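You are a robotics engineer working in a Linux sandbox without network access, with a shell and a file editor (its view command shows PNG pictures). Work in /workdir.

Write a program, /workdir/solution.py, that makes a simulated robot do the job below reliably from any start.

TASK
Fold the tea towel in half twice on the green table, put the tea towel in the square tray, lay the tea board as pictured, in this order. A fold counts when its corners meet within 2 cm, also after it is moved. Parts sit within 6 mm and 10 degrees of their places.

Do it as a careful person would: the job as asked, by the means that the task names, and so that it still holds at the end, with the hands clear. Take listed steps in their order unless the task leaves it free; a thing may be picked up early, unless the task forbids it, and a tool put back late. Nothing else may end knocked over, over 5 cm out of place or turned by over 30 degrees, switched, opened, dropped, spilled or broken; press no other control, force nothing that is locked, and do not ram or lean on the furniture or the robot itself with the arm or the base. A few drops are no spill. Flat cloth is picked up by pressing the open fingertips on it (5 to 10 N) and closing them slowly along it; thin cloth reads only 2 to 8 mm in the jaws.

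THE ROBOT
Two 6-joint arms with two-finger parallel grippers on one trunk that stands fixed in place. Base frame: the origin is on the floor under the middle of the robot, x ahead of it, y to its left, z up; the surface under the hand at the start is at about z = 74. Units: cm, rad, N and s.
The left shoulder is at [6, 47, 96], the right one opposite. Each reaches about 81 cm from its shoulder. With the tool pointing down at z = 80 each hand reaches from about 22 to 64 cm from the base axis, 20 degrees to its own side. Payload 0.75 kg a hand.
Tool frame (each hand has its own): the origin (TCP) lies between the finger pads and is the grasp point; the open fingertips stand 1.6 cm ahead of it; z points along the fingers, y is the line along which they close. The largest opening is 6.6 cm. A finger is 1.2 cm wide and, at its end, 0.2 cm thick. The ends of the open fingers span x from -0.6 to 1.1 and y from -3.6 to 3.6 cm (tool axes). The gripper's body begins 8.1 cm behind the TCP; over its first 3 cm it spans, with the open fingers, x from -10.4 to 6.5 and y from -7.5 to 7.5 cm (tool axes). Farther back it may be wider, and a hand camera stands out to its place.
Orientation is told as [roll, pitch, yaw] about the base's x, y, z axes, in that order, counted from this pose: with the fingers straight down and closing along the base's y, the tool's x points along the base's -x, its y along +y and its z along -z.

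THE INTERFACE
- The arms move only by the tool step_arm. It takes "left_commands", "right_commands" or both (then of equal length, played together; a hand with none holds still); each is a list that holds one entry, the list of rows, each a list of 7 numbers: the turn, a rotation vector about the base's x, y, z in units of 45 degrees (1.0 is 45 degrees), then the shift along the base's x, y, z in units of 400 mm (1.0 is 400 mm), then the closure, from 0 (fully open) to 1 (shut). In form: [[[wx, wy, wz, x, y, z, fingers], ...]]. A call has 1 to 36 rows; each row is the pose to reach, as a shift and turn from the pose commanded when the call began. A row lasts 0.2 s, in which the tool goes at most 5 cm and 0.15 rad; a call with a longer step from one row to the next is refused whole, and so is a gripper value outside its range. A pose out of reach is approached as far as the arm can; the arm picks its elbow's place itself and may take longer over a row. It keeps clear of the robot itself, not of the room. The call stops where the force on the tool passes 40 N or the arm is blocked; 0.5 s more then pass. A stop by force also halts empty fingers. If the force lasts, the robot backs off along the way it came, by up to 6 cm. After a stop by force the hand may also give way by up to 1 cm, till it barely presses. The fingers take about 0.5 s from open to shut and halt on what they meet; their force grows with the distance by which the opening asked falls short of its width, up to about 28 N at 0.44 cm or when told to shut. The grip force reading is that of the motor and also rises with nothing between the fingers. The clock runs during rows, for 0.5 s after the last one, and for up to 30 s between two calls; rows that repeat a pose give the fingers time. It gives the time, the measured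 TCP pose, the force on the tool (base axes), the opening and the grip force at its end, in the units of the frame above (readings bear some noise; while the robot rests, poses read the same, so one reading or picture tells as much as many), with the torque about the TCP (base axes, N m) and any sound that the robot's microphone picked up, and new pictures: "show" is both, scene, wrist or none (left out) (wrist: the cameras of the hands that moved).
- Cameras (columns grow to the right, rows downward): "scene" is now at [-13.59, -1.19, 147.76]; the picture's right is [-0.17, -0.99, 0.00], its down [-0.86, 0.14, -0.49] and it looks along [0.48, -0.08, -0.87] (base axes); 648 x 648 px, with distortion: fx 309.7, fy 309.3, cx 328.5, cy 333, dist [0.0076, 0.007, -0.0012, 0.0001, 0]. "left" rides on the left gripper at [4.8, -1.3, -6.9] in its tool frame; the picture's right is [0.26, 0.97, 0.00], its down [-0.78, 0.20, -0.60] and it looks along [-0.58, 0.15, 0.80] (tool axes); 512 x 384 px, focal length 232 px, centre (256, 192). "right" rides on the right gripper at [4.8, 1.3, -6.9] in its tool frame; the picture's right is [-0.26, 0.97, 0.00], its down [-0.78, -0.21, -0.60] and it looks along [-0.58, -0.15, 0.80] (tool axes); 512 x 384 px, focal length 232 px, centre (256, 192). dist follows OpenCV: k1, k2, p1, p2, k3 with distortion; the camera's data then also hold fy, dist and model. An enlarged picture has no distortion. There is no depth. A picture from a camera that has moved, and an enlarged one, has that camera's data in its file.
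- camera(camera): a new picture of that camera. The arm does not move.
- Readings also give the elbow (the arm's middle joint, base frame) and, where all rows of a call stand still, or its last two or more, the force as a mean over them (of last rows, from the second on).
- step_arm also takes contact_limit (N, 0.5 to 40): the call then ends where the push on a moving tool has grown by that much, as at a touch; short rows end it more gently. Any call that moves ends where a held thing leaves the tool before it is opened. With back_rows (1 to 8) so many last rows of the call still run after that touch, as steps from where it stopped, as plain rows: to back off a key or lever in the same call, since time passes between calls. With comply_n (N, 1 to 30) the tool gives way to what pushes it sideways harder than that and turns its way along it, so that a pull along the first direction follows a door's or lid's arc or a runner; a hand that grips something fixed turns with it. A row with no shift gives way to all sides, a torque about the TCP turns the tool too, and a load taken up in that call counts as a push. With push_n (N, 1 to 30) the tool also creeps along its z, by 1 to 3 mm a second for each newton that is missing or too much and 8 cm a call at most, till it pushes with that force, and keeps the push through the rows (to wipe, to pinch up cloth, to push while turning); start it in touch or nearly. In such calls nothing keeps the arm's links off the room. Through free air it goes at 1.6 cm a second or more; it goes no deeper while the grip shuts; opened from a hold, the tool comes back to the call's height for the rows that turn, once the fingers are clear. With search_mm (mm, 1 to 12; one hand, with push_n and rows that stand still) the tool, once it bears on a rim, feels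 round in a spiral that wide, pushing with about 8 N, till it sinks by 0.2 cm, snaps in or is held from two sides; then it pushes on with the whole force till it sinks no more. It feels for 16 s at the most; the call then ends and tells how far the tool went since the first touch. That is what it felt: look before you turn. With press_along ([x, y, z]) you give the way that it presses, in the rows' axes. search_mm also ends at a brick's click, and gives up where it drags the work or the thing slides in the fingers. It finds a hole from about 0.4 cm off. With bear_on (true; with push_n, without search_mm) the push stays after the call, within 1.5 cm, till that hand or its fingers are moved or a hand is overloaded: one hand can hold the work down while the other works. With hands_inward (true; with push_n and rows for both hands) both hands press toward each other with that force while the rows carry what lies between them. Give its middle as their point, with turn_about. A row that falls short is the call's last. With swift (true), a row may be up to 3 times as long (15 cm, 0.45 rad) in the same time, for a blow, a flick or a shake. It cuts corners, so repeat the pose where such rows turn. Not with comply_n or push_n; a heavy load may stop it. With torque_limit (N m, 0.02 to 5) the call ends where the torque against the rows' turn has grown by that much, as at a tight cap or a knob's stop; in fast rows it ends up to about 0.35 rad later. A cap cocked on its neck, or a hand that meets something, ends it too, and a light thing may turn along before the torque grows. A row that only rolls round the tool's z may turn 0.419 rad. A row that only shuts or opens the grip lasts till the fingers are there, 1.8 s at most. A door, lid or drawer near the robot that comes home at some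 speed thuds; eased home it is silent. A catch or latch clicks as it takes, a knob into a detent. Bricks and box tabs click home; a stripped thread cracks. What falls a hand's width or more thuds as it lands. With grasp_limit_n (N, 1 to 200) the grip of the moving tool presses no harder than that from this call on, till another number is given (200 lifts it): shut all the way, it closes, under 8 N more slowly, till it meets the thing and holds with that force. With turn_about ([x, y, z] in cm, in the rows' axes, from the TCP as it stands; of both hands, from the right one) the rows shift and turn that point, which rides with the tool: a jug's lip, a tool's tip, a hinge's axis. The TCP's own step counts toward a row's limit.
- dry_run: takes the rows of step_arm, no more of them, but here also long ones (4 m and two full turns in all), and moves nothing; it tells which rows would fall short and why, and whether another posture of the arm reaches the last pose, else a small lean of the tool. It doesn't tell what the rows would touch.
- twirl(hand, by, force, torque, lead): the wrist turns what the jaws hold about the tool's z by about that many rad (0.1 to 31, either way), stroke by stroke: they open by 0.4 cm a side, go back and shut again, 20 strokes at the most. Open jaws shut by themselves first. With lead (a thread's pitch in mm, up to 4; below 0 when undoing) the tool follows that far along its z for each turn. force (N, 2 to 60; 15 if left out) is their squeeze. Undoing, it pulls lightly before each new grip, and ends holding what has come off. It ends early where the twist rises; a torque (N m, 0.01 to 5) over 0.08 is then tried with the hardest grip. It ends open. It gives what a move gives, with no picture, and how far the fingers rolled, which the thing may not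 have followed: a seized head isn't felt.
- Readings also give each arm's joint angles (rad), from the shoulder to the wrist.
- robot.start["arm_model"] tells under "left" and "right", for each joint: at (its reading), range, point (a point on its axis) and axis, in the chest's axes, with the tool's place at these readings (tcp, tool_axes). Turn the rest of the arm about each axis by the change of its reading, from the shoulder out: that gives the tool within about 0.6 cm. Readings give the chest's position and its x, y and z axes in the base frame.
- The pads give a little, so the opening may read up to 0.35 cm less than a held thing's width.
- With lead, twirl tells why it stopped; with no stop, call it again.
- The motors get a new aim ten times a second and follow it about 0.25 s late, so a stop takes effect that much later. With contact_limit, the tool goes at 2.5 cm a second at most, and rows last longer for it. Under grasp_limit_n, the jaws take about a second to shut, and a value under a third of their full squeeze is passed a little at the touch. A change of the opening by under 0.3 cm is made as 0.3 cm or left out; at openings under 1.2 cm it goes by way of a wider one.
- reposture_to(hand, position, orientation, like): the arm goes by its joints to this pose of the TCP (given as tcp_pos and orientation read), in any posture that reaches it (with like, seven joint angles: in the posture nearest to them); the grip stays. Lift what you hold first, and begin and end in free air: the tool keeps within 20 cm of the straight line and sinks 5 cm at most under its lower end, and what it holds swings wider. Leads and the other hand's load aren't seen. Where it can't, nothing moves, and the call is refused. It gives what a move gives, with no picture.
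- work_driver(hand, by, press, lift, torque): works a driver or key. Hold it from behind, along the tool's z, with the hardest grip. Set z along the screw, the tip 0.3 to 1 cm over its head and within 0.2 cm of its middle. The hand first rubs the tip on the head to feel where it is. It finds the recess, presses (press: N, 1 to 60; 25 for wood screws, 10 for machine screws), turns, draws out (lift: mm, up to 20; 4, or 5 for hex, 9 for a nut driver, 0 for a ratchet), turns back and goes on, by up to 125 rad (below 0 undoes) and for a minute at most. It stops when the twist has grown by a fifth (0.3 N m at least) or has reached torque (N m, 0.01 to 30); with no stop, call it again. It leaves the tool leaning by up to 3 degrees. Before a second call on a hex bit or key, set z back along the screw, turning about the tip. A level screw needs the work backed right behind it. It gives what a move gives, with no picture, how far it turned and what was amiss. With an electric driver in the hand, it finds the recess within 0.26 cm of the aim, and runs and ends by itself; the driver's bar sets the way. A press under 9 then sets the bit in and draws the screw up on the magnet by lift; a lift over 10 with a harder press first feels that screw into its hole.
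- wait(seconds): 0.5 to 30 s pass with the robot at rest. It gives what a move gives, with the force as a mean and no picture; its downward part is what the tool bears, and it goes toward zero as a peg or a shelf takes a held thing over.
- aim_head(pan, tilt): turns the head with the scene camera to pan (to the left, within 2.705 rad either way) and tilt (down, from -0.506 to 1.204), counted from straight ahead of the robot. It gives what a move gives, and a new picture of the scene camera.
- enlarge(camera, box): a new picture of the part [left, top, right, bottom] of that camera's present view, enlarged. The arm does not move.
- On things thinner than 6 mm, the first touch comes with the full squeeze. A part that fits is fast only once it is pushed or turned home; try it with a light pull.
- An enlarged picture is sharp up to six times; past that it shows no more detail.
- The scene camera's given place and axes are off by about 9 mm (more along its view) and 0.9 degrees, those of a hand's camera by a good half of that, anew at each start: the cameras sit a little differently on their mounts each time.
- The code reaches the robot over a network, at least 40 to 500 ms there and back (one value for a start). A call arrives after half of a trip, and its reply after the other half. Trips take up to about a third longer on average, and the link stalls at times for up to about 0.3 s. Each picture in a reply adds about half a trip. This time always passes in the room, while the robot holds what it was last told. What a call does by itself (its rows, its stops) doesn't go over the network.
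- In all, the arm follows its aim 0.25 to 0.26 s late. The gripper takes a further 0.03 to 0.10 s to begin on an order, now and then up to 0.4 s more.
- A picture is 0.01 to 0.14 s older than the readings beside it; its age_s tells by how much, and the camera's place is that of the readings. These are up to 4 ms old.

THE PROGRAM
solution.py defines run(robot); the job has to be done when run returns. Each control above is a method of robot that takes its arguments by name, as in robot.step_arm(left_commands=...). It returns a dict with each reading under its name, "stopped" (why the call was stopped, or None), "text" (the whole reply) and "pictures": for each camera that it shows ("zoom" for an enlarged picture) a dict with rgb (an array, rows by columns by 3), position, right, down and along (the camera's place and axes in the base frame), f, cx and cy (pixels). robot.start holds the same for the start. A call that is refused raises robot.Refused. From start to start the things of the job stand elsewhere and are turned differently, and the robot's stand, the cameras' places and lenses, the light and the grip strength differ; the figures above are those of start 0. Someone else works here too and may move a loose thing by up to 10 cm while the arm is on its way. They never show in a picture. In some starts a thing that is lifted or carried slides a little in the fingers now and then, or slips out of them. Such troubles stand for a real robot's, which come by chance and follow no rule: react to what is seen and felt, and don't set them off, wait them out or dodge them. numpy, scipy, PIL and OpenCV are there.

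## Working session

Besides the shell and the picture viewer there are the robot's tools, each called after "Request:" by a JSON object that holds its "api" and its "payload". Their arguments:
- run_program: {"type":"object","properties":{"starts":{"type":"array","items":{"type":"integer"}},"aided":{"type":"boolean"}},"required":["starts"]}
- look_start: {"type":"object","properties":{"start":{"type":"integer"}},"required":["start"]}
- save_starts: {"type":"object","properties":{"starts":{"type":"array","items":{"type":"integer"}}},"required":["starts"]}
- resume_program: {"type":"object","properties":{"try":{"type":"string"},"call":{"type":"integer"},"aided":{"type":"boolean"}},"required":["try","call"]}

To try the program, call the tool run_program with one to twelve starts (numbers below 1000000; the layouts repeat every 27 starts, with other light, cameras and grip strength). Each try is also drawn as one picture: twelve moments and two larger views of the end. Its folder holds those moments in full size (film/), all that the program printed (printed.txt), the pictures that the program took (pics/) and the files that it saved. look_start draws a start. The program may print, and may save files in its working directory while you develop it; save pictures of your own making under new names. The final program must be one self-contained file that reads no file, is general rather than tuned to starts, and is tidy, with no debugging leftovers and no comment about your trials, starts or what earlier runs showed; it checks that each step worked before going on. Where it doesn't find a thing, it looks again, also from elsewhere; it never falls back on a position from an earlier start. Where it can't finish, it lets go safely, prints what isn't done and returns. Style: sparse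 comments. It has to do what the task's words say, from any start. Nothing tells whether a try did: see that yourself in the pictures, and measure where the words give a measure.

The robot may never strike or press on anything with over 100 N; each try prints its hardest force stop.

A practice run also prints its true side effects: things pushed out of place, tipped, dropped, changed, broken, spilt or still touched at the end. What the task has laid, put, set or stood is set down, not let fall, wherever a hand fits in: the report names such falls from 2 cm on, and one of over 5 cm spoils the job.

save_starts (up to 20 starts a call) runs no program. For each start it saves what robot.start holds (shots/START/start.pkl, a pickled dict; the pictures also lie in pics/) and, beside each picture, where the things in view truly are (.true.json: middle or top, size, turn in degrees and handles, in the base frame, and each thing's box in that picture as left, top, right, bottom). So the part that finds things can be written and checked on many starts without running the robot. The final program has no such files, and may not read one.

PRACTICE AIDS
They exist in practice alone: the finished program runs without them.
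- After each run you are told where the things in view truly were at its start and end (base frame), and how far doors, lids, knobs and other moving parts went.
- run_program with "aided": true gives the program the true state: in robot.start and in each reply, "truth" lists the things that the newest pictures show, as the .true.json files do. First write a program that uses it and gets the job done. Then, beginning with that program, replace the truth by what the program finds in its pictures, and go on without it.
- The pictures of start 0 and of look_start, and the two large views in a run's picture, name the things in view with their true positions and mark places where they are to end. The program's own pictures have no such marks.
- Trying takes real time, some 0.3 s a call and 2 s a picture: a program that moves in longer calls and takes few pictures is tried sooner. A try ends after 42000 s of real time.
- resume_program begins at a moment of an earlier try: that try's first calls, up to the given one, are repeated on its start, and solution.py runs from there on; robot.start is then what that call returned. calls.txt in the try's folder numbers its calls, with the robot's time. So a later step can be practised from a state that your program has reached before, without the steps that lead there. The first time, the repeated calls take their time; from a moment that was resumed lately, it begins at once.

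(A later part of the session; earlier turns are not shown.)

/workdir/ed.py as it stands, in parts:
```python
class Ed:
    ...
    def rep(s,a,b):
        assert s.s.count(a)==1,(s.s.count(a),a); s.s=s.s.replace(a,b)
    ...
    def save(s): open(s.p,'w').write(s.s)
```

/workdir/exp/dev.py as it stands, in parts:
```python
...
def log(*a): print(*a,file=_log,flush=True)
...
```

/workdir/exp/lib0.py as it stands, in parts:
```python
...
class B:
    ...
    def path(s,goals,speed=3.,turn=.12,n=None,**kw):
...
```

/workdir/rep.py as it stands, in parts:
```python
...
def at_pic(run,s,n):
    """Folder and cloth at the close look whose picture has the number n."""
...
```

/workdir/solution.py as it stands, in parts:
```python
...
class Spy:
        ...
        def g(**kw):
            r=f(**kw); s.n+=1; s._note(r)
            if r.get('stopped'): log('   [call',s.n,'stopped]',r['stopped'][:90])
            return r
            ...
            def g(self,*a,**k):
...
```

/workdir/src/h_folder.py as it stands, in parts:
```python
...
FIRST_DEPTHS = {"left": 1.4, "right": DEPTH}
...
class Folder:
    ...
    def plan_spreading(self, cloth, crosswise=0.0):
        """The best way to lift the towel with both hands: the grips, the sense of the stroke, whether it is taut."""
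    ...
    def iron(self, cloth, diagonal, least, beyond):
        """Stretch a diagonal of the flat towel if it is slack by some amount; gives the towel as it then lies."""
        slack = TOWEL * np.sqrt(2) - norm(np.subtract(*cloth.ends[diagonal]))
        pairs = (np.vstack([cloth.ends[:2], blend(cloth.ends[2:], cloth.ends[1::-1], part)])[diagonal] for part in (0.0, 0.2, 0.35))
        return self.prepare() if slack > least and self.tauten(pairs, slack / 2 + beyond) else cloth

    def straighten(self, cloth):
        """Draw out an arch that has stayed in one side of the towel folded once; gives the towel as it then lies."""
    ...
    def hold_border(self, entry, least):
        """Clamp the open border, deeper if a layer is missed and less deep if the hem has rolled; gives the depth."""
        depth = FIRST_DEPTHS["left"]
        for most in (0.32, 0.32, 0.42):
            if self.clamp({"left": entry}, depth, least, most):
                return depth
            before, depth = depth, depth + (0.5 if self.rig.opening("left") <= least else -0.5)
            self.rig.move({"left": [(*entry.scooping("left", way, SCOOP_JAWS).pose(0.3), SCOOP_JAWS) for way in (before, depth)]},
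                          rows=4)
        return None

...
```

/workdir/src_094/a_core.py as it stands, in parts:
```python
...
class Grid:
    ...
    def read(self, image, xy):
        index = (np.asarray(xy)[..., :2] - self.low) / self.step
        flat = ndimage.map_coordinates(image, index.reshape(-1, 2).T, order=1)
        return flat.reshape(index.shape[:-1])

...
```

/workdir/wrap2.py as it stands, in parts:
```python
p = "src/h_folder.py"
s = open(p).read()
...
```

View /workdir/pics/a.png

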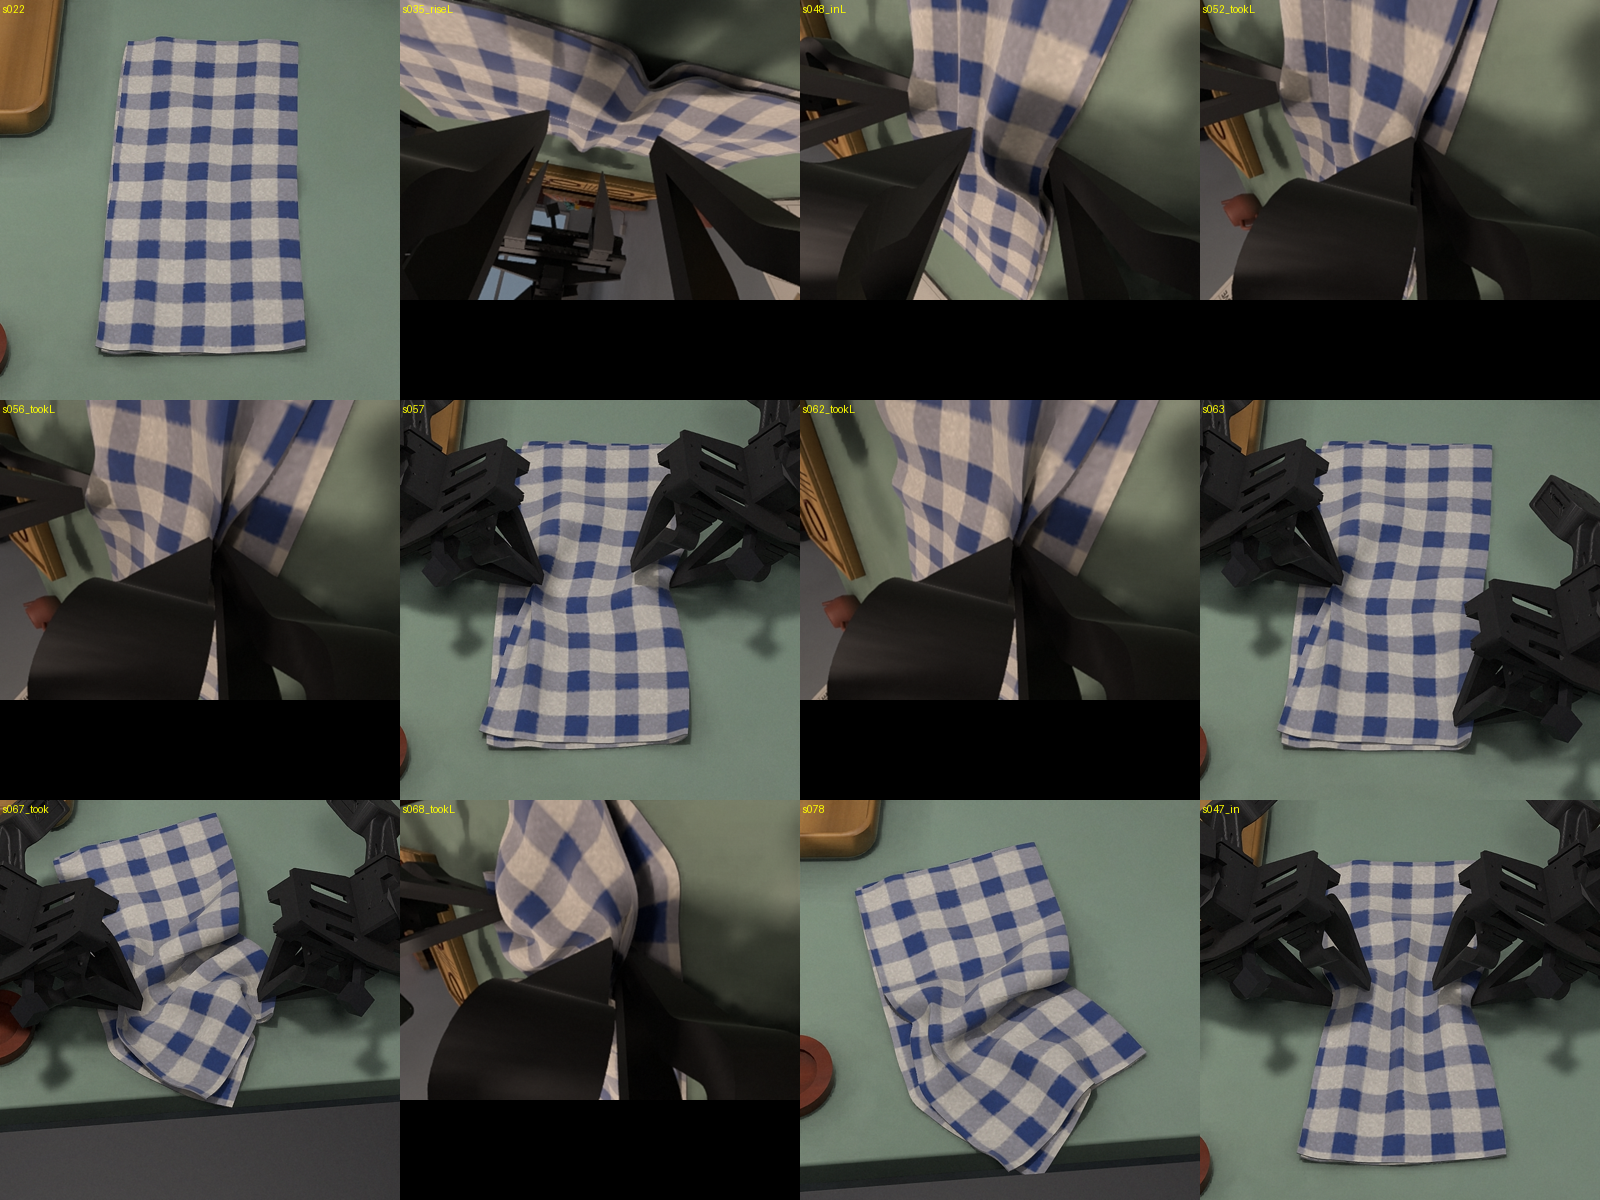

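```bash
cd /workdir; python - <<'E'
import glob,re
for f in sorted(glob.glob('runs/0[89]*/log.txt')):
    L=open(f).read().split('\n'); seq=[]; on=False
    for l in L:
        if ' turning ' in l and not on: on=True; seq=[]
        m=re.match(r'(>>> |   )jaws \[([\d.]+)\]',l)
        if on and m: seq.append(m.group(2)+('x' if m.group(1)[0]=='>' else ''))
        if on and 'hold_border' in l: seq.append('|')
        if on and l.startswith('>>> fold2'):
            if '|' in seq: print(f[5:-8],' '.join(seq),l[9:60])
            on=False
E
```

```text
089_start120 0.27 | 0.27 0.27  stage 2 0.9 A(-0.4,-0.1,z0.6) T(-0.2,0.2,z0.5) U(0
089_start121 0.29 | 0.29 0.25  stage 2 1.2 A(-0.2,-0.4,z1.0) T(0.1,-0.0,z0.5) U(-
089_start122 0.29 | 0.27 0.23  stage 2 1.2 A(0.1,-0.4,z1.1) T(0.2,0.2,z0.5) U(-0.
089_start123 0.26 | 0.21 0.26  stage 2 1.1 A(-0.5,-0.1,z0.7) T(-0.1,0.3,z0.6) U(0
089_start126 0.76x 0.2x 0.24 | 0.24 0.32  stage 2 1.7 A(-0.6,-0.1,z1.0) T(-0.6,0.5,z0.6) U(0
089_start127 0.32x 0.28 | 0.32 0.32  stage 2 1.9 A(-0.1,-1.0,z1.5) T(0.1,-0.3,z1.7) U(-
089_start130 0.29 | 0.29 0.27  stage 2 1.1 A(-0.2,-0.5,z0.8) T(-0.0,0.2,z0.7) U(-
093_start133 0.84x 0.32x 0.23 | 0.29 0.23  stage 2 1.7 A(-0.5,-0.7,z0.9) T(0.1,-0.4,z0.6) U(0
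093_start134 0.37x 0.39x 0.4 | 0.28 0.27  stage 2 0.8 A(-0.2,-0.2,z0.7) T(-0.2,-0.0,z0.4) U(
093_start135 0.4x 0.27 | 0.23 0.42  stage 2 1.2 A(-0.5,-0.1,z0.9) T(-0.1,0.2,z0.7) U(0
093_start136 0.9x 0.28 | 0.25 0.3  stage 2 0.9 A(-0.2,-0.1,z0.9) T(-0.0,-0.1,z0.8) U(
093_start138 0.27 | 0.31 0.23  stage 2 1.0 A(-0.3,-0.2,z1.0) T(0.1,0.1,z0.5) U(0.
093_start139 0.31 | 0.31 0.27  stage 2 0.8 A(-0.1,0.1,z0.8) T(-0.1,0.1,z0.6) U(0.
093_start140 0.23 | 0.38 0.23  stage 2 1.5 A(-0.1,-0.8,z0.7) T(-0.4,0.1,z0.9) U(0
093_start141 0.38x 0.46x 0.27 | 0.27 0.23  stage 2 1.1 A(-0.4,-0.3,z1.0) T(0.0,0.1,z0.5) U(0.
093_start142 0.29 | 0.23 0.28  stage 2 1.5 A(0.4,-0.4,z0.7) T(0.1,-0.7,z0.4) U(-0
093_start143 0.5x 0.29 | 0.29 0.25  stage 2 1.0 A(-0.4,-0.2,z0.9) T(-0.1,0.2,z0.4) U(0
096_start152 0.18x 0.27 | 0.24 0.27  stage 0 2.1 T-A [ 0.4 -0.1] U-B [-0.4 -1.8]
```

```bash
cd /workdir; cat > /tmp/e.py <<'E'
import sys; sys.path.insert(0,'/workdir')
from ed import Ed
e=Ed('src/h_folder.py')
e.rep('''        """Clamp the open border, deeper if a layer is missed and less deep if the hem has rolled; gives the depth."""
''','''        """Clamp the open border, less deep if the hem has rolled; gives the depth, or None if a layer is missed."""
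''')
e.rep('''<= least else -0.5)
''','''<= least else -0.5)
            if depth > FIRST_DEPTHS["left"] + 0.1:
                break
''')
e.save()
E
python /tmp/e.py; ./build.sh; python names.py solution.py; awk 'length>132' solution.py; diff <(cat src_094/*.py) solution.py; cat > d51.py <<'E'
from rep import *
F,c,v=at_pic('094',152,222)
F.slide=lambda g,s: print('slide',[(h,x.xy,s[h]) for h,x in g.items()]); F.prepare=lambda: 'prepared'
print(F.iron(c,[0,2],0.9,0.4), F.iron(c,[3,1],-1.0,1.0), F.straighten(c) is c)
for n in (253,484,809):
    F,c,v=at_pic('094',152,n); F.slide=lambda g,s: print('slide',[(h,x.xy,s[h]) for h,x in g.items()]); F.prepare=lambda: 'prepared'; print(n,F.straighten(c))
for n in (440,645):
    F,c,v=at_pic('094',153,n); F.slide=lambda g,s: print('slide',[(h,x.xy,s[h]) for h,x in g.items()]); F.prepare=lambda: 'prepared'; print(n,F.straighten(c), F.plan_spreading(c,16))
E
python d51.py; cp -r src src_097; md5sum solution.py
```

```text
unused defs ['run']
unused globals ['run']
unknown attrs []
1028a1029
> POT_SAG = 1.0
1176c1177
<     padded = cv2.dilate(heights, disc(1.2 / MAP.step))
---
>     padded = cv2.dilate(np.where((heights > TABLE) & (kind is POT), heights + POT_SAG, heights), disc(1.2 / MAP.step))
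1659c1660
<         Pairs that lie one ahead of the other are worth so much more as crosswise says.
---
>         Such pairs that lie one ahead of the other are worth so much more as crosswise says.
1680c1681
<         worth += crosswise * unit(chord)[:, 0] ** 2
---
>         worth += crosswise * same * hem[first] * hem[second] * unit(chord)[:, 0] ** 2
2420c2421
<         for attempt in range(20):
---
>         for attempt in range(30):
2430c2431
<             plan = self.plan_spreading(cloth, 8.0 * np.clip(attempt - 1, 0, 2))
---
>             plan = self.plan_spreading(cloth, (0, 0, 8, 16)[attempt % 4])
2437a2439,2446
>     def tauten(self, pairs, stretch):
>         """Pull the cloth apart between the first pair of its points that the hands reach; tells whether there is one."""
>         for pair, inset in product(pairs, (3, 5, 7)):
>             outward = unit(pair - pair[::-1])
>             if self.drag(pair - inset * outward, stretch * outward[:, None]):
>                 return True
>         return False
> 
2441,2446c2450,2463
<         for part, inset in product((0.0, 0.2, 0.35), (3, 5, 7)) if slack > least else ():
<             pair = np.vstack([cloth.ends[:2], blend(cloth.ends[2:], cloth.ends[1::-1], part)])[diagonal]
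<             outward = unit(pair - pair[::-1])
<             if self.drag(pair - inset * outward, (slack / 2 + beyond) * outward[:, None]):
<                 return self.prepare()
<         return cloth
---
>         pairs = (np.vstack([cloth.ends[:2], blend(cloth.ends[2:], cloth.ends[1::-1], part)])[diagonal] for part in (0.0, 0.2, 0.35))
>         return self.prepare() if slack > least and self.tauten(pairs, slack / 2 + beyond) else cloth
> 
>     def straighten(self, cloth):
>         """Draw out an arch that has stayed in one side of the towel folded once; gives the towel as it then lies."""
>         try:
>             sides, stray, lack = cloth.flaws(TOWEL / 2, TOWEL)
>         except Trouble:
>             return cloth
>         slack = -sides[1::2].min()
>         if not (1.2 < slack < 4.5 and max(*np.abs(sides[::2]), stray, lack) < 2):
>             return cloth
>         ends = blend(cloth.corners[[1, 2]], cloth.corners[[0, 3]], 0.3 if sides[1] < sides[3] else 0.7)
>         return self.prepare() if self.tauten([ends, ends[::-1]], slack / 2 + 0.4) else cloth
2531c2548
<         """Clamp the open border, deeper if a layer is missed and less deep if the hem has rolled; gives the depth."""
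---
>         """Clamp the open border, less deep if the hem has rolled; gives the depth, or None if a layer is missed."""
2536a2554,2555
>             if depth > FIRST_DEPTHS["left"] + 0.1:
>                 break
2767c2786
<                 cloth = self.prepare()
---
>                 cloth = self.straighten(self.prepare())
slide [('left', array([55.31,  7.2 ]), array([[0.87, 0.88]])), ('right', array([ 31.54, -16.89]), array([[-0.87, -0.88]]))]
<L.Cloth object at 0x7f22210e5fd0> prepared True
253 <L.Cloth object at 0x7f2220424050>
slide [('left', array([31.55, -3.47]), array([[-1.36,  0.03]])), ('right', array([52.91, -3.95]), array([[ 1.36, -0.03]]))]
484 prepared
809 <L.Cloth object at 0x7f222113a060>
slide [('left', array([ 29.19, -10.59]), array([[-1.3 ,  0.03]])), ('right', array([ 50.59, -11.13]), array([[ 1.3 , -0.03]]))]
440 prepared ({'left': Grip(xy=array([ 29.17, -11.81]), yaw=-0.45, pitch=np.float64(0.3839724354387525), tilt=0.0, floor=74.0, roll=0.0), 'right': Grip(xy=array([ 47.59, -11.92]), yaw=2.5500000000000003, pitch=np.float64(0.20943951023931956), tilt=0.0, floor=74.0, roll=0.0)}, -1, np.False_)
645 <L.Cloth object at 0x7f22211c8710> ({'left': Grip(xy=array([37.04, -7.54]), yaw=-1.9500000000000002, pitch=np.float64(0.8377580409572782), tilt=0.0, floor=74.0, roll=0.0), 'right': Grip(xy=array([ 30.93, -18.19]), yaw=1.1, pitch=np.float64(0.20943951023931956), tilt=0.0, floor=74.0, roll=0.0)}, -1, np.False_)
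8441d1813db86b76693a2e6b80620ff8  solution.py
```

Request:
{"api": "run_program", "payload": {"starts": [156,157,158,159,160,161,162,163,164,165], "aided": false}}

```text
start 156: the program ran to its end; ended at 965 s after 547 calls; force stops 1, the hardest at 48 N; side effects: none; picture: runs/097_start156/film.png
truly, at the start (base frame, cm): tea towel middle [49.3, -3.1, 75.6], its own corners [[38.1, 1.9, 76.2], [45.6, -5.1, 74.1], [58.8, -11.0, 74.1], [56.5, 8.2, 74.1]], 40% lying open; green table top [58.8, 25.0, 74.0], turned 90.0 degrees; basket top [60.7, 35.8, 74.5], turned -96.0 degrees; bamboo tea board middle [42.6, -31.4, 75.1], turned -89.0 degrees; cup stand middle [38.8, 14.8, 74.6], turned 118.0 degrees; celadon cup middle [29.0, 26.9, 76.0], turned -70.0 degrees; cup stand middle [36.3, 39.1, 74.6], turned -18.0 degrees; celadon cup middle [52.4, 16.1, 76.0], turned 98.0 degrees; cup stand middle [42.5, 23.9, 74.6], turned 107.0 degrees; celadon cup middle [35.8, 3.0, 76.0], turned 75.0 degrees; small clay pot middle [70.3, -36.2, 76.8], turned -6.0 degrees; steel infuser middle [49.1, -15.0, 75.8], turned 46.0 degrees; clay lid middle [66.9, -12.8, 75.5], turned -85.0 degrees; square tray middle [60.7, 35.8, 75.5], turned -96.0 degrees; thumb nut middle [35.8, 48.0, 74.5], turned -90.0 degrees; thumb nut middle [30.8, 48.0, 74.5], turned -90.0 degrees
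truly, at the end (base frame, cm): tea towel middle [60.9, 35.7, 75.0], its own corners [[59.9, 44.8, 75.2], [60.2, 43.9, 74.6], [61.1, 45.2, 74.6], [60.3, 45.3, 74.8]], 27% lying open; green table top [58.8, 25.0, 74.0], turned 90.0 degrees; basket top [60.7, 35.8, 74.5], turned -96.0 degrees; bamboo tea board middle [42.6, -31.4, 75.1], turned -90.0 degrees; cup stand middle [32.7, -26.6, 76.2], turned 79.0 degrees; celadon cup middle [39.8, -31.2, 78.4], turned -120.0 degrees; cup stand middle [32.6, -36.3, 76.2], turned -91.0 degrees; celadon cup middle [32.6, -36.2, 78.4], turned 48.0 degrees; cup stand middle [39.8, -31.3, 76.2], turned 47.0 degrees; celadon cup middle [32.7, -26.6, 78.4], turned 75.0 degrees; small clay pot middle [51.4, -31.5, 78.4], turned -81.0 degrees; clay lid middle [51.1, -31.3, 82.1], turned -146.0 degrees; thumb nut middle [30.8, 48.0, 74.5], turned -90.0 degrees; thumb nut middle [35.8, 48.0, 74.5], turned -90.0 degrees; thumb nut middle [30.8, 53.0, 74.5], turned -90.0 degrees; thumb nut middle [35.8, 53.0, 74.5], turned -90.0 degrees

start 157: the program ran to its end; ended at 2077 s after 1155 calls; force stops 0; side effects: none; picture: runs/097_start157/film.png
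truly, at the start (base frame, cm): tea towel middle [57.1, -16.1, 75.8], its own corners [[47.4, -6.0, 75.2], [54.4, -19.2, 74.1], [65.5, -24.9, 74.1], [65.2, -6.9, 74.1]], 37% lying open; green table top [58.8, 10.0, 74.0], turned 90.0 degrees; basket top [66.1, 16.2, 74.5], turned 171.0 degrees; bamboo tea board middle [43.8, -48.5, 75.1], turned -90.0 degrees; cup stand middle [29.0, 27.2, 74.6], turned -100.0 degrees; celadon cup middle [40.1, 27.6, 76.0], turned -81.0 degrees; cup stand middle [46.4, 18.6, 74.6], turned 20.0 degrees; celadon cup middle [32.0, -5.8, 76.0], turned 93.0 degrees; cup stand middle [37.6, 14.2, 74.6], turned 165.0 degrees; celadon cup middle [44.9, -1.1, 76.0], turned -65.0 degrees; small clay pot middle [67.1, -51.0, 76.8], turned -71.0 degrees; steel infuser middle [55.4, -34.5, 75.8], turned 82.0 degrees; clay lid middle [64.9, -37.9, 75.5], turned -69.0 degrees; thumb nut middle [35.8, 33.0, 74.5], turned -90.0 degrees; thumb nut middle [30.8, 33.0, 74.5], turned -90.0 degrees; circuit board middle [43.8, 35.5, 75.0], turned -90.0 degrees
truly, at the end (base frame, cm): tea towel middle [67.4, 16.8, 75.1], its own corners [[65.5, 26.0, 75.7], [65.1, 25.9, 75.1], [64.9, 25.7, 74.6], [64.7, 24.9, 76.9]], 26% lying open; green table top [58.8, 10.0, 74.0], turned 90.0 degrees; basket top [66.0, 16.7, 74.5], turned 169.0 degrees; bamboo tea board middle [43.8, -48.5, 75.1], turned -90.0 degrees; cup stand middle [33.8, -43.7, 76.2], turned -130.0 degrees; celadon cup middle [33.9, -43.7, 78.4], turned -141.0 degrees; cup stand middle [33.8, -53.3, 76.2], turned -130.0 degrees; celadon cup middle [40.9, -48.5, 78.4], turned 33.0 degrees; cup stand middle [40.8, -48.5, 76.2], turned 95.0 degrees; celadon cup middle [33.6, -53.3, 78.4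], turned -144.0 degrees; small clay pot middle [52.5, -48.6, 78.4], turned -85.0 degrees; clay lid middle [52.1, -48.3, 82.1], turned -21.0 degrees; cell clamp middle [32.8, 44.2, 74.4], turned -90.0 degrees; cell clamp middle [32.8, 49.0, 74.4], turned -90.0 degrees; thumb nut middle [30.8, 38.0, 74.5], turned -90.0 degrees; contact plate middle [32.8, 55.5, 75.5], turned -90.0 degrees

start 158: the program ran to its end; ended at 2446 s after 1238 calls; force stops 1, the hardest at 40 N; side effects: none; picture: runs/097_start158/film.png
truly, at the start (base frame, cm): tea towel middle [51.6, -16.9, 75.8], its own corners [[45.7, -9.6, 74.1], [46.5, -19.3, 74.1], [60.8, -25.5, 74.1], [60.4, -6.5, 74.1]], 34% lying open; green table top [58.8, 10.0, 74.0], turned 90.0 degrees; basket top [58.0, 5.0, 74.5], turned 1.0 degrees; bamboo tea board middle [42.7, -47.6, 75.1], turned -92.0 degrees; cup stand middle [32.7, 25.8, 74.6], turned 56.0 degrees; celadon cup middle [44.0, 27.4, 76.0], turned -157.0 degrees; cup stand middle [33.8, 15.6, 74.6], turned -41.0 degrees; celadon cup middle [33.1, -17.8, 76.0], turned 90.0 degrees; cup stand middle [41.8, -5.3, 74.6], turned -95.0 degrees; celadon cup middle [39.9, 5.0, 76.0], turned 157.0 degrees; small clay pot middle [78.7, -51.9, 76.8], turned -159.0 degrees; steel infuser middle [67.0, -30.6, 75.8], turned -82.0 degrees; clay lid middle [54.7, -28.4, 75.5], turned 171.0 degrees; square tray middle [58.0, 5.0, 75.5], turned 1.0 degrees; thumb nut middle [35.8, 33.0, 74.5], turned -90.0 degrees; thumb nut middle [30.8, 33.0, 74.5], turned -90.0 degrees
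truly, at the end (base frame, cm): tea towel middle [39.1, -19.8, 74.3], its own corners [[24.9, -32.3, 75.0], [26.1, -4.6, 74.1], [52.8, -7.0, 75.0], [52.5, -34.5, 74.1]], 93% lying open; green table top [58.8, 10.0, 74.0], turned 90.0 degrees; basket top [50.3, 4.3, 74.5], turned 7.0 degrees; bamboo tea board middle [42.7, -47.6, 75.1], turned -92.0 degrees; cup stand middle [32.7, 25.8, 74.6], turned 56.0 degrees; celadon cup middle [44.0, 27.4, 76.0], turned -157.0 degrees; cup stand middle [33.8, 15.6, 74.6], turned -41.0 degrees; celadon cup middle [62.4, -52.1, 76.0], turned 41.0 degrees; cup stand middle [50.8, 21.0, 74.6], turned -54.0 degrees; celadon cup middle [42.7, 19.4, 76.0], turned 166.0 degrees; small clay pot middle [78.7, -51.9, 76.8], turned -159.0 degrees; steel infuser middle [67.0, -30.6, 75.8], turned -82.0 degrees; clay lid middle [62.3, -44.5, 75.5], turned 131.0 degrees; cell clamp middle [32.8, 44.2, 74.4], turned -90.0 degrees; cell clamp middle [32.8, 49.0, 74.4], turned -90.0 degrees; thumb nut middle [30.8, 38.0, 74.5], turned -90.0 degrees
Not done: fold the towel twice and put it in the tray; lay the tea board (the towel could not be folded neatly in good time).

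start 159: the program ran to its end; ended at 2471 s after 1300 calls; force stops 0; side effects: none; picture: runs/097_start159/film.png
truly, at the start (base frame, cm): tea towel middle [51.6, -21.9, 75.8], its own corners [[45.7, -14.6, 74.1], [46.5, -24.3, 74.1], [60.8, -30.5, 74.1], [60.4, -11.5, 74.1]], 34% lying open; green table top [58.8, 5.0, 74.0], turned 90.0 degrees; basket top [58.0, 12.2, 74.5], turned 2.0 degrees; bamboo tea board middle [44.6, -42.0, 75.1], turned 89.0 degrees; cup stand middle [41.2, -0.6, 74.6], turned -108.0 degrees; celadon cup middle [38.1, 19.0, 76.0], turned -106.0 degrees; cup stand middle [35.6, -14.3, 74.6], turned 176.0 degrees; celadon cup middle [31.3, 6.6, 76.0], turned 116.0 degrees; cup stand middle [40.1, -25.6, 74.6], turned 77.0 degrees; celadon cup middle [53.0, -5.4, 76.0], turned 32.0 degrees; small clay pot middle [73.8, -55.8, 76.8], turned -139.0 degrees; steel infuser middle [66.1, -29.2, 75.8], turned -83.0 degrees; clay lid middle [67.0, -42.5, 75.5], turned -86.0 degrees; thumb nut middle [35.8, 28.0, 74.5], turned -90.0 degrees; thumb nut middle [30.8, 28.0, 74.5], turned -90.0 degrees; square tray middle [58.0, 12.2, 75.5], turned 2.0 degrees
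truly, at the end (base frame, cm): tea towel middle [58.7, 13.2, 75.0], its own corners [[63.7, 21.4, 74.6], [63.1, 22.0, 74.7], [62.8, 22.1, 75.2], [61.3, 20.0, 75.1]], 26% lying open; green table top [58.8, 5.0, 74.0], turned 90.0 degrees; basket top [58.3, 13.6, 74.5], turned -2.0 degrees; bamboo tea board middle [44.6, -42.0, 75.1], turned 89.0 degrees; cup stand middle [47.5, -42.1, 76.2], turned -168.0 degrees; celadon cup middle [47.5, -42.1, 78.4], turned -176.0 degrees; cup stand middle [54.5, -47.0, 76.2], turned 126.0 degrees; celadon cup middle [54.4, -47.0, 78.4], turned 57.0 degrees; cup stand middle [54.6, -37.3, 76.2], turned 77.0 degrees; celadon cup middle [54.4, -37.3, 78.4], turned 3.0 degrees; small clay pot middle [35.7, -41.8, 78.4], turned 86.0 degrees; clay lid middle [35.7, -42.2, 82.1], turned -96.0 degrees; contact plate middle [32.8, 50.5, 75.5], turned -90.0 degrees; cell clamp middle [32.8, 44.0, 74.4], turned -90.0 degrees; contact plate middle [32.8, 54.5, 75.5], turned -90.0 degrees; cell clamp middle [32.8, 39.2, 74.4], turned -90.0 degrees

start 160: the program ran to its end; ended at 1072 s after 575 calls; force stops 0; side effects: none; picture: runs/097_start160/film.png
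truly, at the start (base frame, cm): tea towel middle [51.6, -11.9, 75.8], its own corners [[45.7, -4.6, 74.1], [46.5, -14.3, 74.1], [60.8, -20.5, 74.1], [60.4, -1.5, 74.1]], 34% lying open; green table top [58.8, 15.0, 74.0], turned 90.0 degrees; basket top [55.1, 22.9, 74.5], turned -100.0 degrees; bamboo tea board middle [43.8, -43.5, 75.1], turned -90.0 degrees; cup stand middle [37.0, 30.6, 74.6], turned 62.0 degrees; celadon cup middle [35.3, 0.7, 76.0], turned 125.0 degrees; cup stand middle [33.8, 17.7, 74.6], turned -34.0 degrees; celadon cup middle [48.4, 3.4, 76.0], turned -77.0 degrees; cup stand middle [33.5, -27.0, 74.6], turned -35.0 degrees; celadon cup middle [33.3, -8.9, 76.0], turned 32.0 degrees; small clay pot middle [76.4, -42.8, 76.8], turned 163.0 degrees; steel infuser middle [58.4, -27.4, 75.8], turned -33.0 degrees; clay lid middle [49.5, -23.7, 75.5], turned 1.0 degrees
truly, at the end (base frame, cm): tea towel middle [56.4, 23.6, 74.9], its own corners [[64.7, 27.7, 75.4], [65.2, 27.4, 74.6], [65.2, 27.6, 74.7], [65.0, 27.6, 75.0]], 26% lying open; green table top [58.8, 15.0, 74.0], turned 90.0 degrees; basket top [55.1, 22.9, 74.5], turned -100.0 degrees; bamboo tea board middle [43.8, -43.5, 75.1], turned -90.0 degrees; cup stand middle [33.7, -48.3, 76.2], turned -69.0 degrees; celadon cup middle [33.8, -38.9, 78.4], turned 60.0 degrees; cup stand middle [33.7, -38.7, 76.2], turned -74.0 degrees; celadon cup middle [33.6, -48.4, 78.4], turned -17.0 degrees; cup stand middle [40.7, -43.5, 76.2], turned -65.0 degrees; celadon cup middle [40.5, -43.6, 78.4], turned 61.0 degrees; small clay pot middle [52.7, -43.6, 78.4], turned -91.0 degrees; clay lid middle [52.6, -43.6, 82.1], turned -30.0 degrees; thumb nut middle [30.8, 43.0, 74.5],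 turned -90.0 degrees; thumb nut middle [35.8, 43.0, 74.5], turned -90.0 degrees; cell clamp middle [32.8, 49.2, 74.4], turned -90.0 degrees; thumb nut middle [30.8, 38.0, 74.5], turned -90.0 degrees

start 161: the program ran to its end; ended at 1400 s after 689 calls; force stops 0; side effects: none; picture: runs/097_start161/film.png
truly, at the start (base frame, cm): tea towel middle [49.2, -2.9, 75.7], its own corners [[44.9, 3.2, 74.1], [43.9, -5.6, 74.2], [56.1, -10.7, 74.1], [59.6, 7.0, 74.1]], 31% lying open; green table top [58.8, 25.0, 74.0], turned 90.0 degrees; basket top [61.3, 34.8, 74.5], turned -92.0 degrees; bamboo tea board middle [43.8, -33.5, 75.1], turned -90.0 degrees; cup stand middle [39.6, 12.8, 74.6], turned -63.0 degrees; celadon cup middle [40.4, 41.6, 76.0], turned -93.0 degrees; cup stand middle [34.1, 3.3, 74.6], turned -9.0 degrees; celadon cup middle [54.8, 13.7, 76.0], turned -123.0 degrees; cup stand middle [36.5, 33.2, 74.6], turned 61.0 degrees; celadon cup middle [37.1, -12.4, 76.0], turned -121.0 degrees; small clay pot middle [69.9, -34.2, 76.8], turned -149.0 degrees; steel infuser middle [65.1, -14.6, 75.8], turned -107.0 degrees; clay lid middle [66.4, -7.1, 75.5], turned -86.0 degrees; thumb nut middle [30.8, 48.0, 74.5], turned -90.0 degrees; thumb nut middle [35.8, 48.0, 74.5], turned -90.0 degrees; square tray middle [61.3, 34.8, 75.5], turned -92.0 degrees
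truly, at the end (base frame, cm): tea towel middle [62.1, 34.4, 75.0], its own corners [[64.1, 43.7, 75.3], [64.0, 43.1, 74.6], [64.3, 43.7, 74.7], [64.1, 43.8, 74.8]], 26% lying open; green table top [58.8, 25.0, 74.0], turned 90.0 degrees; basket top [61.3, 34.8, 74.5], turned -92.0 degrees; bamboo tea board middle [43.8, -33.4, 75.1], turned -90.0 degrees; cup stand middle [41.0, -33.3, 76.2], turned -113.0 degrees; celadon cup middle [33.7, -38.2, 78.4], turned 177.0 degrees; cup stand middle [33.8, -28.7, 76.2], turned -38.0 degrees; celadon cup middle [33.9, -28.6, 78.4], turned 176.0 degrees; cup stand middle [33.7, -38.3, 76.2], turned -9.0 degrees; celadon cup middle [41.1, -33.4, 78.4], turned 138.0 degrees; small clay pot middle [52.5, -33.8, 78.4], turned -89.0 degrees; clay lid middle [52.4, -33.7, 82.1], turned -155.0 degrees; thumb nut middle [30.8, 48.0, 74.5], turned -90.0 degrees; thumb nut middle [35.8, 48.0, 74.5], turned -90.0 degrees; thumb nut middle [30.8, 53.0, 74.5], turned -90.0 degrees; thumb nut middle [35.8, 53.0, 74.5], turned -90.0 degrees

start 162: the program ran to its end; ended at 1251 s after 817 calls; force stops 0; side effects: none; picture: runs/097_start162/film.png
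truly, at the start (base frame, cm): tea towel middle [51.6, -11.8, 75.8], its own corners [[45.7, -4.6, 74.1], [46.5, -14.3, 74.1], [60.8, -20.5, 74.1], [60.4, -1.5, 74.1]], 34% lying open; green table top [58.8, 15.0, 74.0], turned 90.0 degrees; basket top [58.9, 24.0, 74.5], turned -91.0 degrees; bamboo tea board middle [44.7, -37.8, 75.1], turned -85.0 degrees; cup stand middle [30.4, 26.9, 74.6], turned 100.0 degrees; celadon cup middle [38.9, 29.9, 76.0], turned -96.0 degrees; cup stand middle [38.1, 2.0, 74.6], turned 83.0 degrees; celadon cup middle [40.8, 17.5, 76.0], turned 119.0 degrees; cup stand middle [30.4, 16.2, 74.6], turned 74.0 degrees; celadon cup middle [39.6, -19.7, 76.0], turned 100.0 degrees; small clay pot middle [76.0, -43.9, 76.8], turned -60.0 degrees; steel infuser middle [50.8, -0.4, 75.8], turned 100.0 degrees; clay lid middle [65.2, -36.1, 75.5], turned -104.0 degrees; thumb nut middle [35.8, 38.0, 74.5], turned -90.0 degrees; thumb nut middle [30.8, 38.0, 74.5], turned -90.0 degrees; square tray middle [58.9, 24.0, 75.5], turned -91.0 degrees
truly, at the end (base frame, cm): tea towel middle [59.1, 24.3, 75.0], its own corners [[62.2, 33.0, 75.7], [61.6, 32.2, 74.6], [62.6, 33.3, 74.6], [62.4, 33.0, 75.4]], 26% lying open; green table top [58.8, 15.0, 74.0], turned 90.0 degrees; basket top [58.9, 24.0, 74.5], turned -91.0 degrees; bamboo tea board middle [44.7, -37.8, 75.1], turned -85.0 degrees; cup stand middle [35.0, -43.4, 76.2], turned 109.0 degrees; celadon cup middle [34.2, -33.8, 78.4], turned -167.0 degrees; cup stand middle [34.3, -33.8, 76.2], turned 31.0 degrees; celadon cup middle [34.9, -43.4, 78.4], turned 19.0 degrees; cup stand middle [41.7, -38.1, 76.2], turned 14.0 degrees; celadon cup middle [41.7, -37.9, 78.4], turned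 70.0 degrees; small clay pot middle [53.3, -37.3, 78.4], turned -88.0 degrees; steel infuser middle [61.9, -50.9, 75.8], turned 50.0 degrees; clay lid middle [65.2, -36.1, 75.5], turned -104.0 degrees; thumb nut middle [30.8, 43.0, 74.5], turned -90.0 degrees; thumb nut middle [35.8, 43.0, 74.5], turned -90.0 degrees; cell clamp middle [32.8, 49.2, 74.4], turned -90.0 degrees
Not done: lay the tea board (a infuser could not be put in its place).

start 163: the program ran to its end; ended at 995 s after 625 calls; force stops 1, the hardest at 40 N; side effects: none; picture: runs/097_start163/film.png
truly, at the start (base frame, cm): tea towel middle [51.6, -11.9, 75.8], its own corners [[45.7, -4.6, 74.1], [46.5, -14.3, 74.1], [60.8, -20.5, 74.1], [60.4, -1.5, 74.1]], 34% lying open; green table top [58.8, 15.0, 74.0], turned 90.0 degrees; basket top [55.4, 16.0, 74.5], turned 91.0 degrees; bamboo tea board middle [43.8, -43.5, 75.1], turned -89.0 degrees; cup stand middle [31.6, 31.9, 74.6], turned -108.0 degrees; celadon cup middle [54.0, 34.1, 76.0], turned 166.0 degrees; cup stand middle [34.5, 16.5, 74.6], turned -161.0 degrees; celadon cup middle [30.3, -11.2, 76.0], turned 68.0 degrees; cup stand middle [35.4, -24.0, 74.6], turned -119.0 degrees; celadon cup middle [39.1, 0.4, 76.0], turned 145.0 degrees; small clay pot middle [71.3, -43.5, 76.8], turned 16.0 degrees; steel infuser middle [46.1, -27.1, 75.8], turned 53.0 degrees; clay lid middle [66.7, -15.8, 75.5], turned -70.0 degrees; square tray middle [55.4, 16.0, 75.5], turned 91.0 degrees; thumb nut middle [35.8, 38.0, 74.5], turned -90.0 degrees; thumb nut middle [30.8, 38.0, 74.5], turned -90.0 degrees
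truly, at the end (base frame, cm): tea towel middle [55.9, 16.7, 75.0], its own corners [[63.1, 22.0, 75.3], [62.2, 23.0, 74.6], [63.6, 23.1, 74.6], [63.3, 22.0, 75.0]], 27% lying open; green table top [58.8, 15.0, 74.0], turned 90.0 degrees; basket top [55.5, 16.9, 74.5], turned 91.0 degrees; bamboo tea board middle [43.8, -43.5, 75.1], turned -89.0 degrees; cup stand middle [33.9, -48.4, 76.2], turned 122.0 degrees; celadon cup middle [34.1, -48.5, 78.4], turned 22.0 degrees; cup stand middle [33.9, -39.0, 76.2], turned 167.0 degrees; celadon cup middle [40.7, -43.5, 78.4], turned -16.0 degrees; cup stand middle [40.7, -43.7, 76.2], turned -149.0 degrees; celadon cup middle [33.9, -39.0, 78.4], turned 113.0 degrees; small clay pot middle [52.6, -43.7, 78.4], turned -91.0 degrees; steel infuser middle [52.5, -43.6, 79.6], turned 39.0 degrees; clay lid middle [52.4, -43.6, 82.1], turned -58.0 degrees; thumb nut middle [30.8, 43.0, 74.5], turned -90.0 degrees; cell clamp middle [32.8, 49.2, 74.4], turned -90.0 degrees; thumb nut middle [35.8, 43.0, 74.5], turned -90.0 degrees

start 164: the program ran to its end; ended at 952 s after 569 calls; force stops 0; side effects: none; picture: runs/097_start164/film.png
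truly, at the start (base frame, cm): tea towel middle [52.6, -2.3, 76.0], its own corners [[41.3, 5.8, 74.8], [54.7, -3.3, 74.1], [62.6, -10.3, 74.2], [54.3, 6.4, 74.1]], 33% lying open; green table top [58.8, 25.0, 74.0], turned 90.0 degrees; basket top [55.7, 33.0, 74.5], turned -81.0 degrees; bamboo tea board middle [45.1, -33.5, 75.1], turned -91.0 degrees; cup stand middle [30.5, 36.7, 74.6], turned -94.0 degrees; celadon cup middle [47.8, 10.4, 76.0], turned -24.0 degrees; cup stand middle [36.9, -8.2, 74.6], turned -47.0 degrees; celadon cup middle [65.6, 14.3, 76.0], turned 52.0 degrees; cup stand middle [36.0, 23.3, 74.6], turned -150.0 degrees; celadon cup middle [33.5, 14.0, 76.0], turned 173.0 degrees; small clay pot middle [68.7, -35.1, 76.8], turned -85.0 degrees; steel infuser middle [52.9, -14.3, 75.8], turned 27.0 degrees; clay lid middle [64.7, -16.0, 75.5], turned -56.0 degrees
truly, at the end (base frame, cm): tea towel middle [55.9, 32.4, 74.9], its own corners [[60.8, 40.5, 75.1], [61.4, 40.4, 74.6], [61.6, 40.3, 74.7], [61.2, 40.3, 74.9]], 27% lying open; green table top [58.8, 25.0, 74.0], turned 90.0 degrees; basket top [55.7, 33.0, 74.5], turned -81.0 degrees; bamboo tea board middle [45.1, -33.5, 75.1], turned -91.0 degrees; cup stand middle [34.9, -38.0, 76.2], turned -174.0 degrees; celadon cup middle [41.7, -33.5, 78.4], turned -94.0 degrees; cup stand middle [35.2, -28.5, 76.2], turned -137.0 degrees; celadon cup middle [35.0, -38.1, 78.4], turned 21.0 degrees; cup stand middle [42.0, -33.4, 76.2], turned 150.0 degrees; celadon cup middle [35.2, -28.5, 78.4], turned 120.0 degrees; small clay pot middle [53.9, -33.9, 78.4], turned -90.0 degrees; clay lid middle [53.9, -33.6, 82.1], turned -67.0 degrees; thumb nut middle [30.8, 48.0, 74.5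], turned -90.0 degrees; thumb nut middle [35.8, 48.0, 74.5], turned -90.0 degrees; thumb nut middle [30.8, 53.0, 74.5], turned -90.0 degrees; thumb nut middle [35.8, 53.0, 74.5], turned -90.0 degrees

start 165: the program ran to its end; ended at 1001 s after 613 calls; force stops 0; side effects: none; picture: runs/097_start165/film.png
truly, at the start (base frame, cm): tea towel middle [49.8, 0.8, 75.6], its own corners [[45.0, 6.6, 74.3], [45.0, -2.9, 74.1], [57.5, -6.3, 74.1], [60.0, 10.5, 74.1]], 34% lying open; green table top [58.8, 25.0, 74.0], turned 90.0 degrees; basket top [67.7, 32.2, 74.5], turned -72.0 degrees; bamboo tea board middle [43.8, -33.5, 75.1], turned -90.0 degrees; cup stand middle [40.7, 36.2, 74.6], turned -63.0 degrees; celadon cup middle [40.3, 26.6, 76.0], turned -166.0 degrees; cup stand middle [36.9, 13.0, 74.6], turned 34.0 degrees; celadon cup middle [53.2, 11.0, 76.0], turned 4.0 degrees; cup stand middle [38.0, -13.0, 74.6], turned 94.0 degrees; celadon cup middle [30.2, 22.6, 76.0], turned -152.0 degrees; small clay pot middle [72.4, -39.3, 76.8], turned 57.0 degrees; steel infuser middle [47.2, -12.2, 75.8], turned 70.0 degrees; clay lid middle [65.3, -21.0, 75.5], turned -42.0 degrees
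truly, at the end (base frame, cm): tea towel middle [68.7, 31.8, 74.9], its own corners [[63.3, 39.4, 75.1], [63.2, 39.4, 74.6], [63.1, 39.9, 74.7], [63.5, 39.9, 75.0]], 26% lying open; green table top [58.8, 25.0, 74.0], turned 90.0 degrees; basket top [67.7, 32.2, 74.5], turned -72.0 degrees; bamboo tea board middle [43.5, -33.2, 75.1], turned -90.0 degrees; cup stand middle [33.6, -37.8, 76.2], turned -123.0 degrees; celadon cup middle [33.6, -28.3, 78.4], turned 133.0 degrees; cup stand middle [33.5, -28.4, 76.2], turned 3.0 degrees; celadon cup middle [33.6, -37.8, 78.4], turned -57.0 degrees; cup stand middle [40.6, -33.2, 76.2], turned 65.0 degrees; celadon cup middle [40.5, -33.2, 78.4], turned 154.0 degrees; small clay pot middle [52.3, -33.3, 78.4], turned -97.0 degrees; steel infuser middle [52.3, -33.0, 79.6], turned -44.0 degrees; clay lid middle [52.2, -33.0, 82.1], turned -61.0 degrees; thumb nut middle [30.8, 48.0, 74.5], turned -90.0 degrees; thumb nut middle [35.8, 48.0, 74.5], turned -90.0 degrees; thumb nut middle [30.8, 53.0, 74.5], turned -90.0 degrees
```

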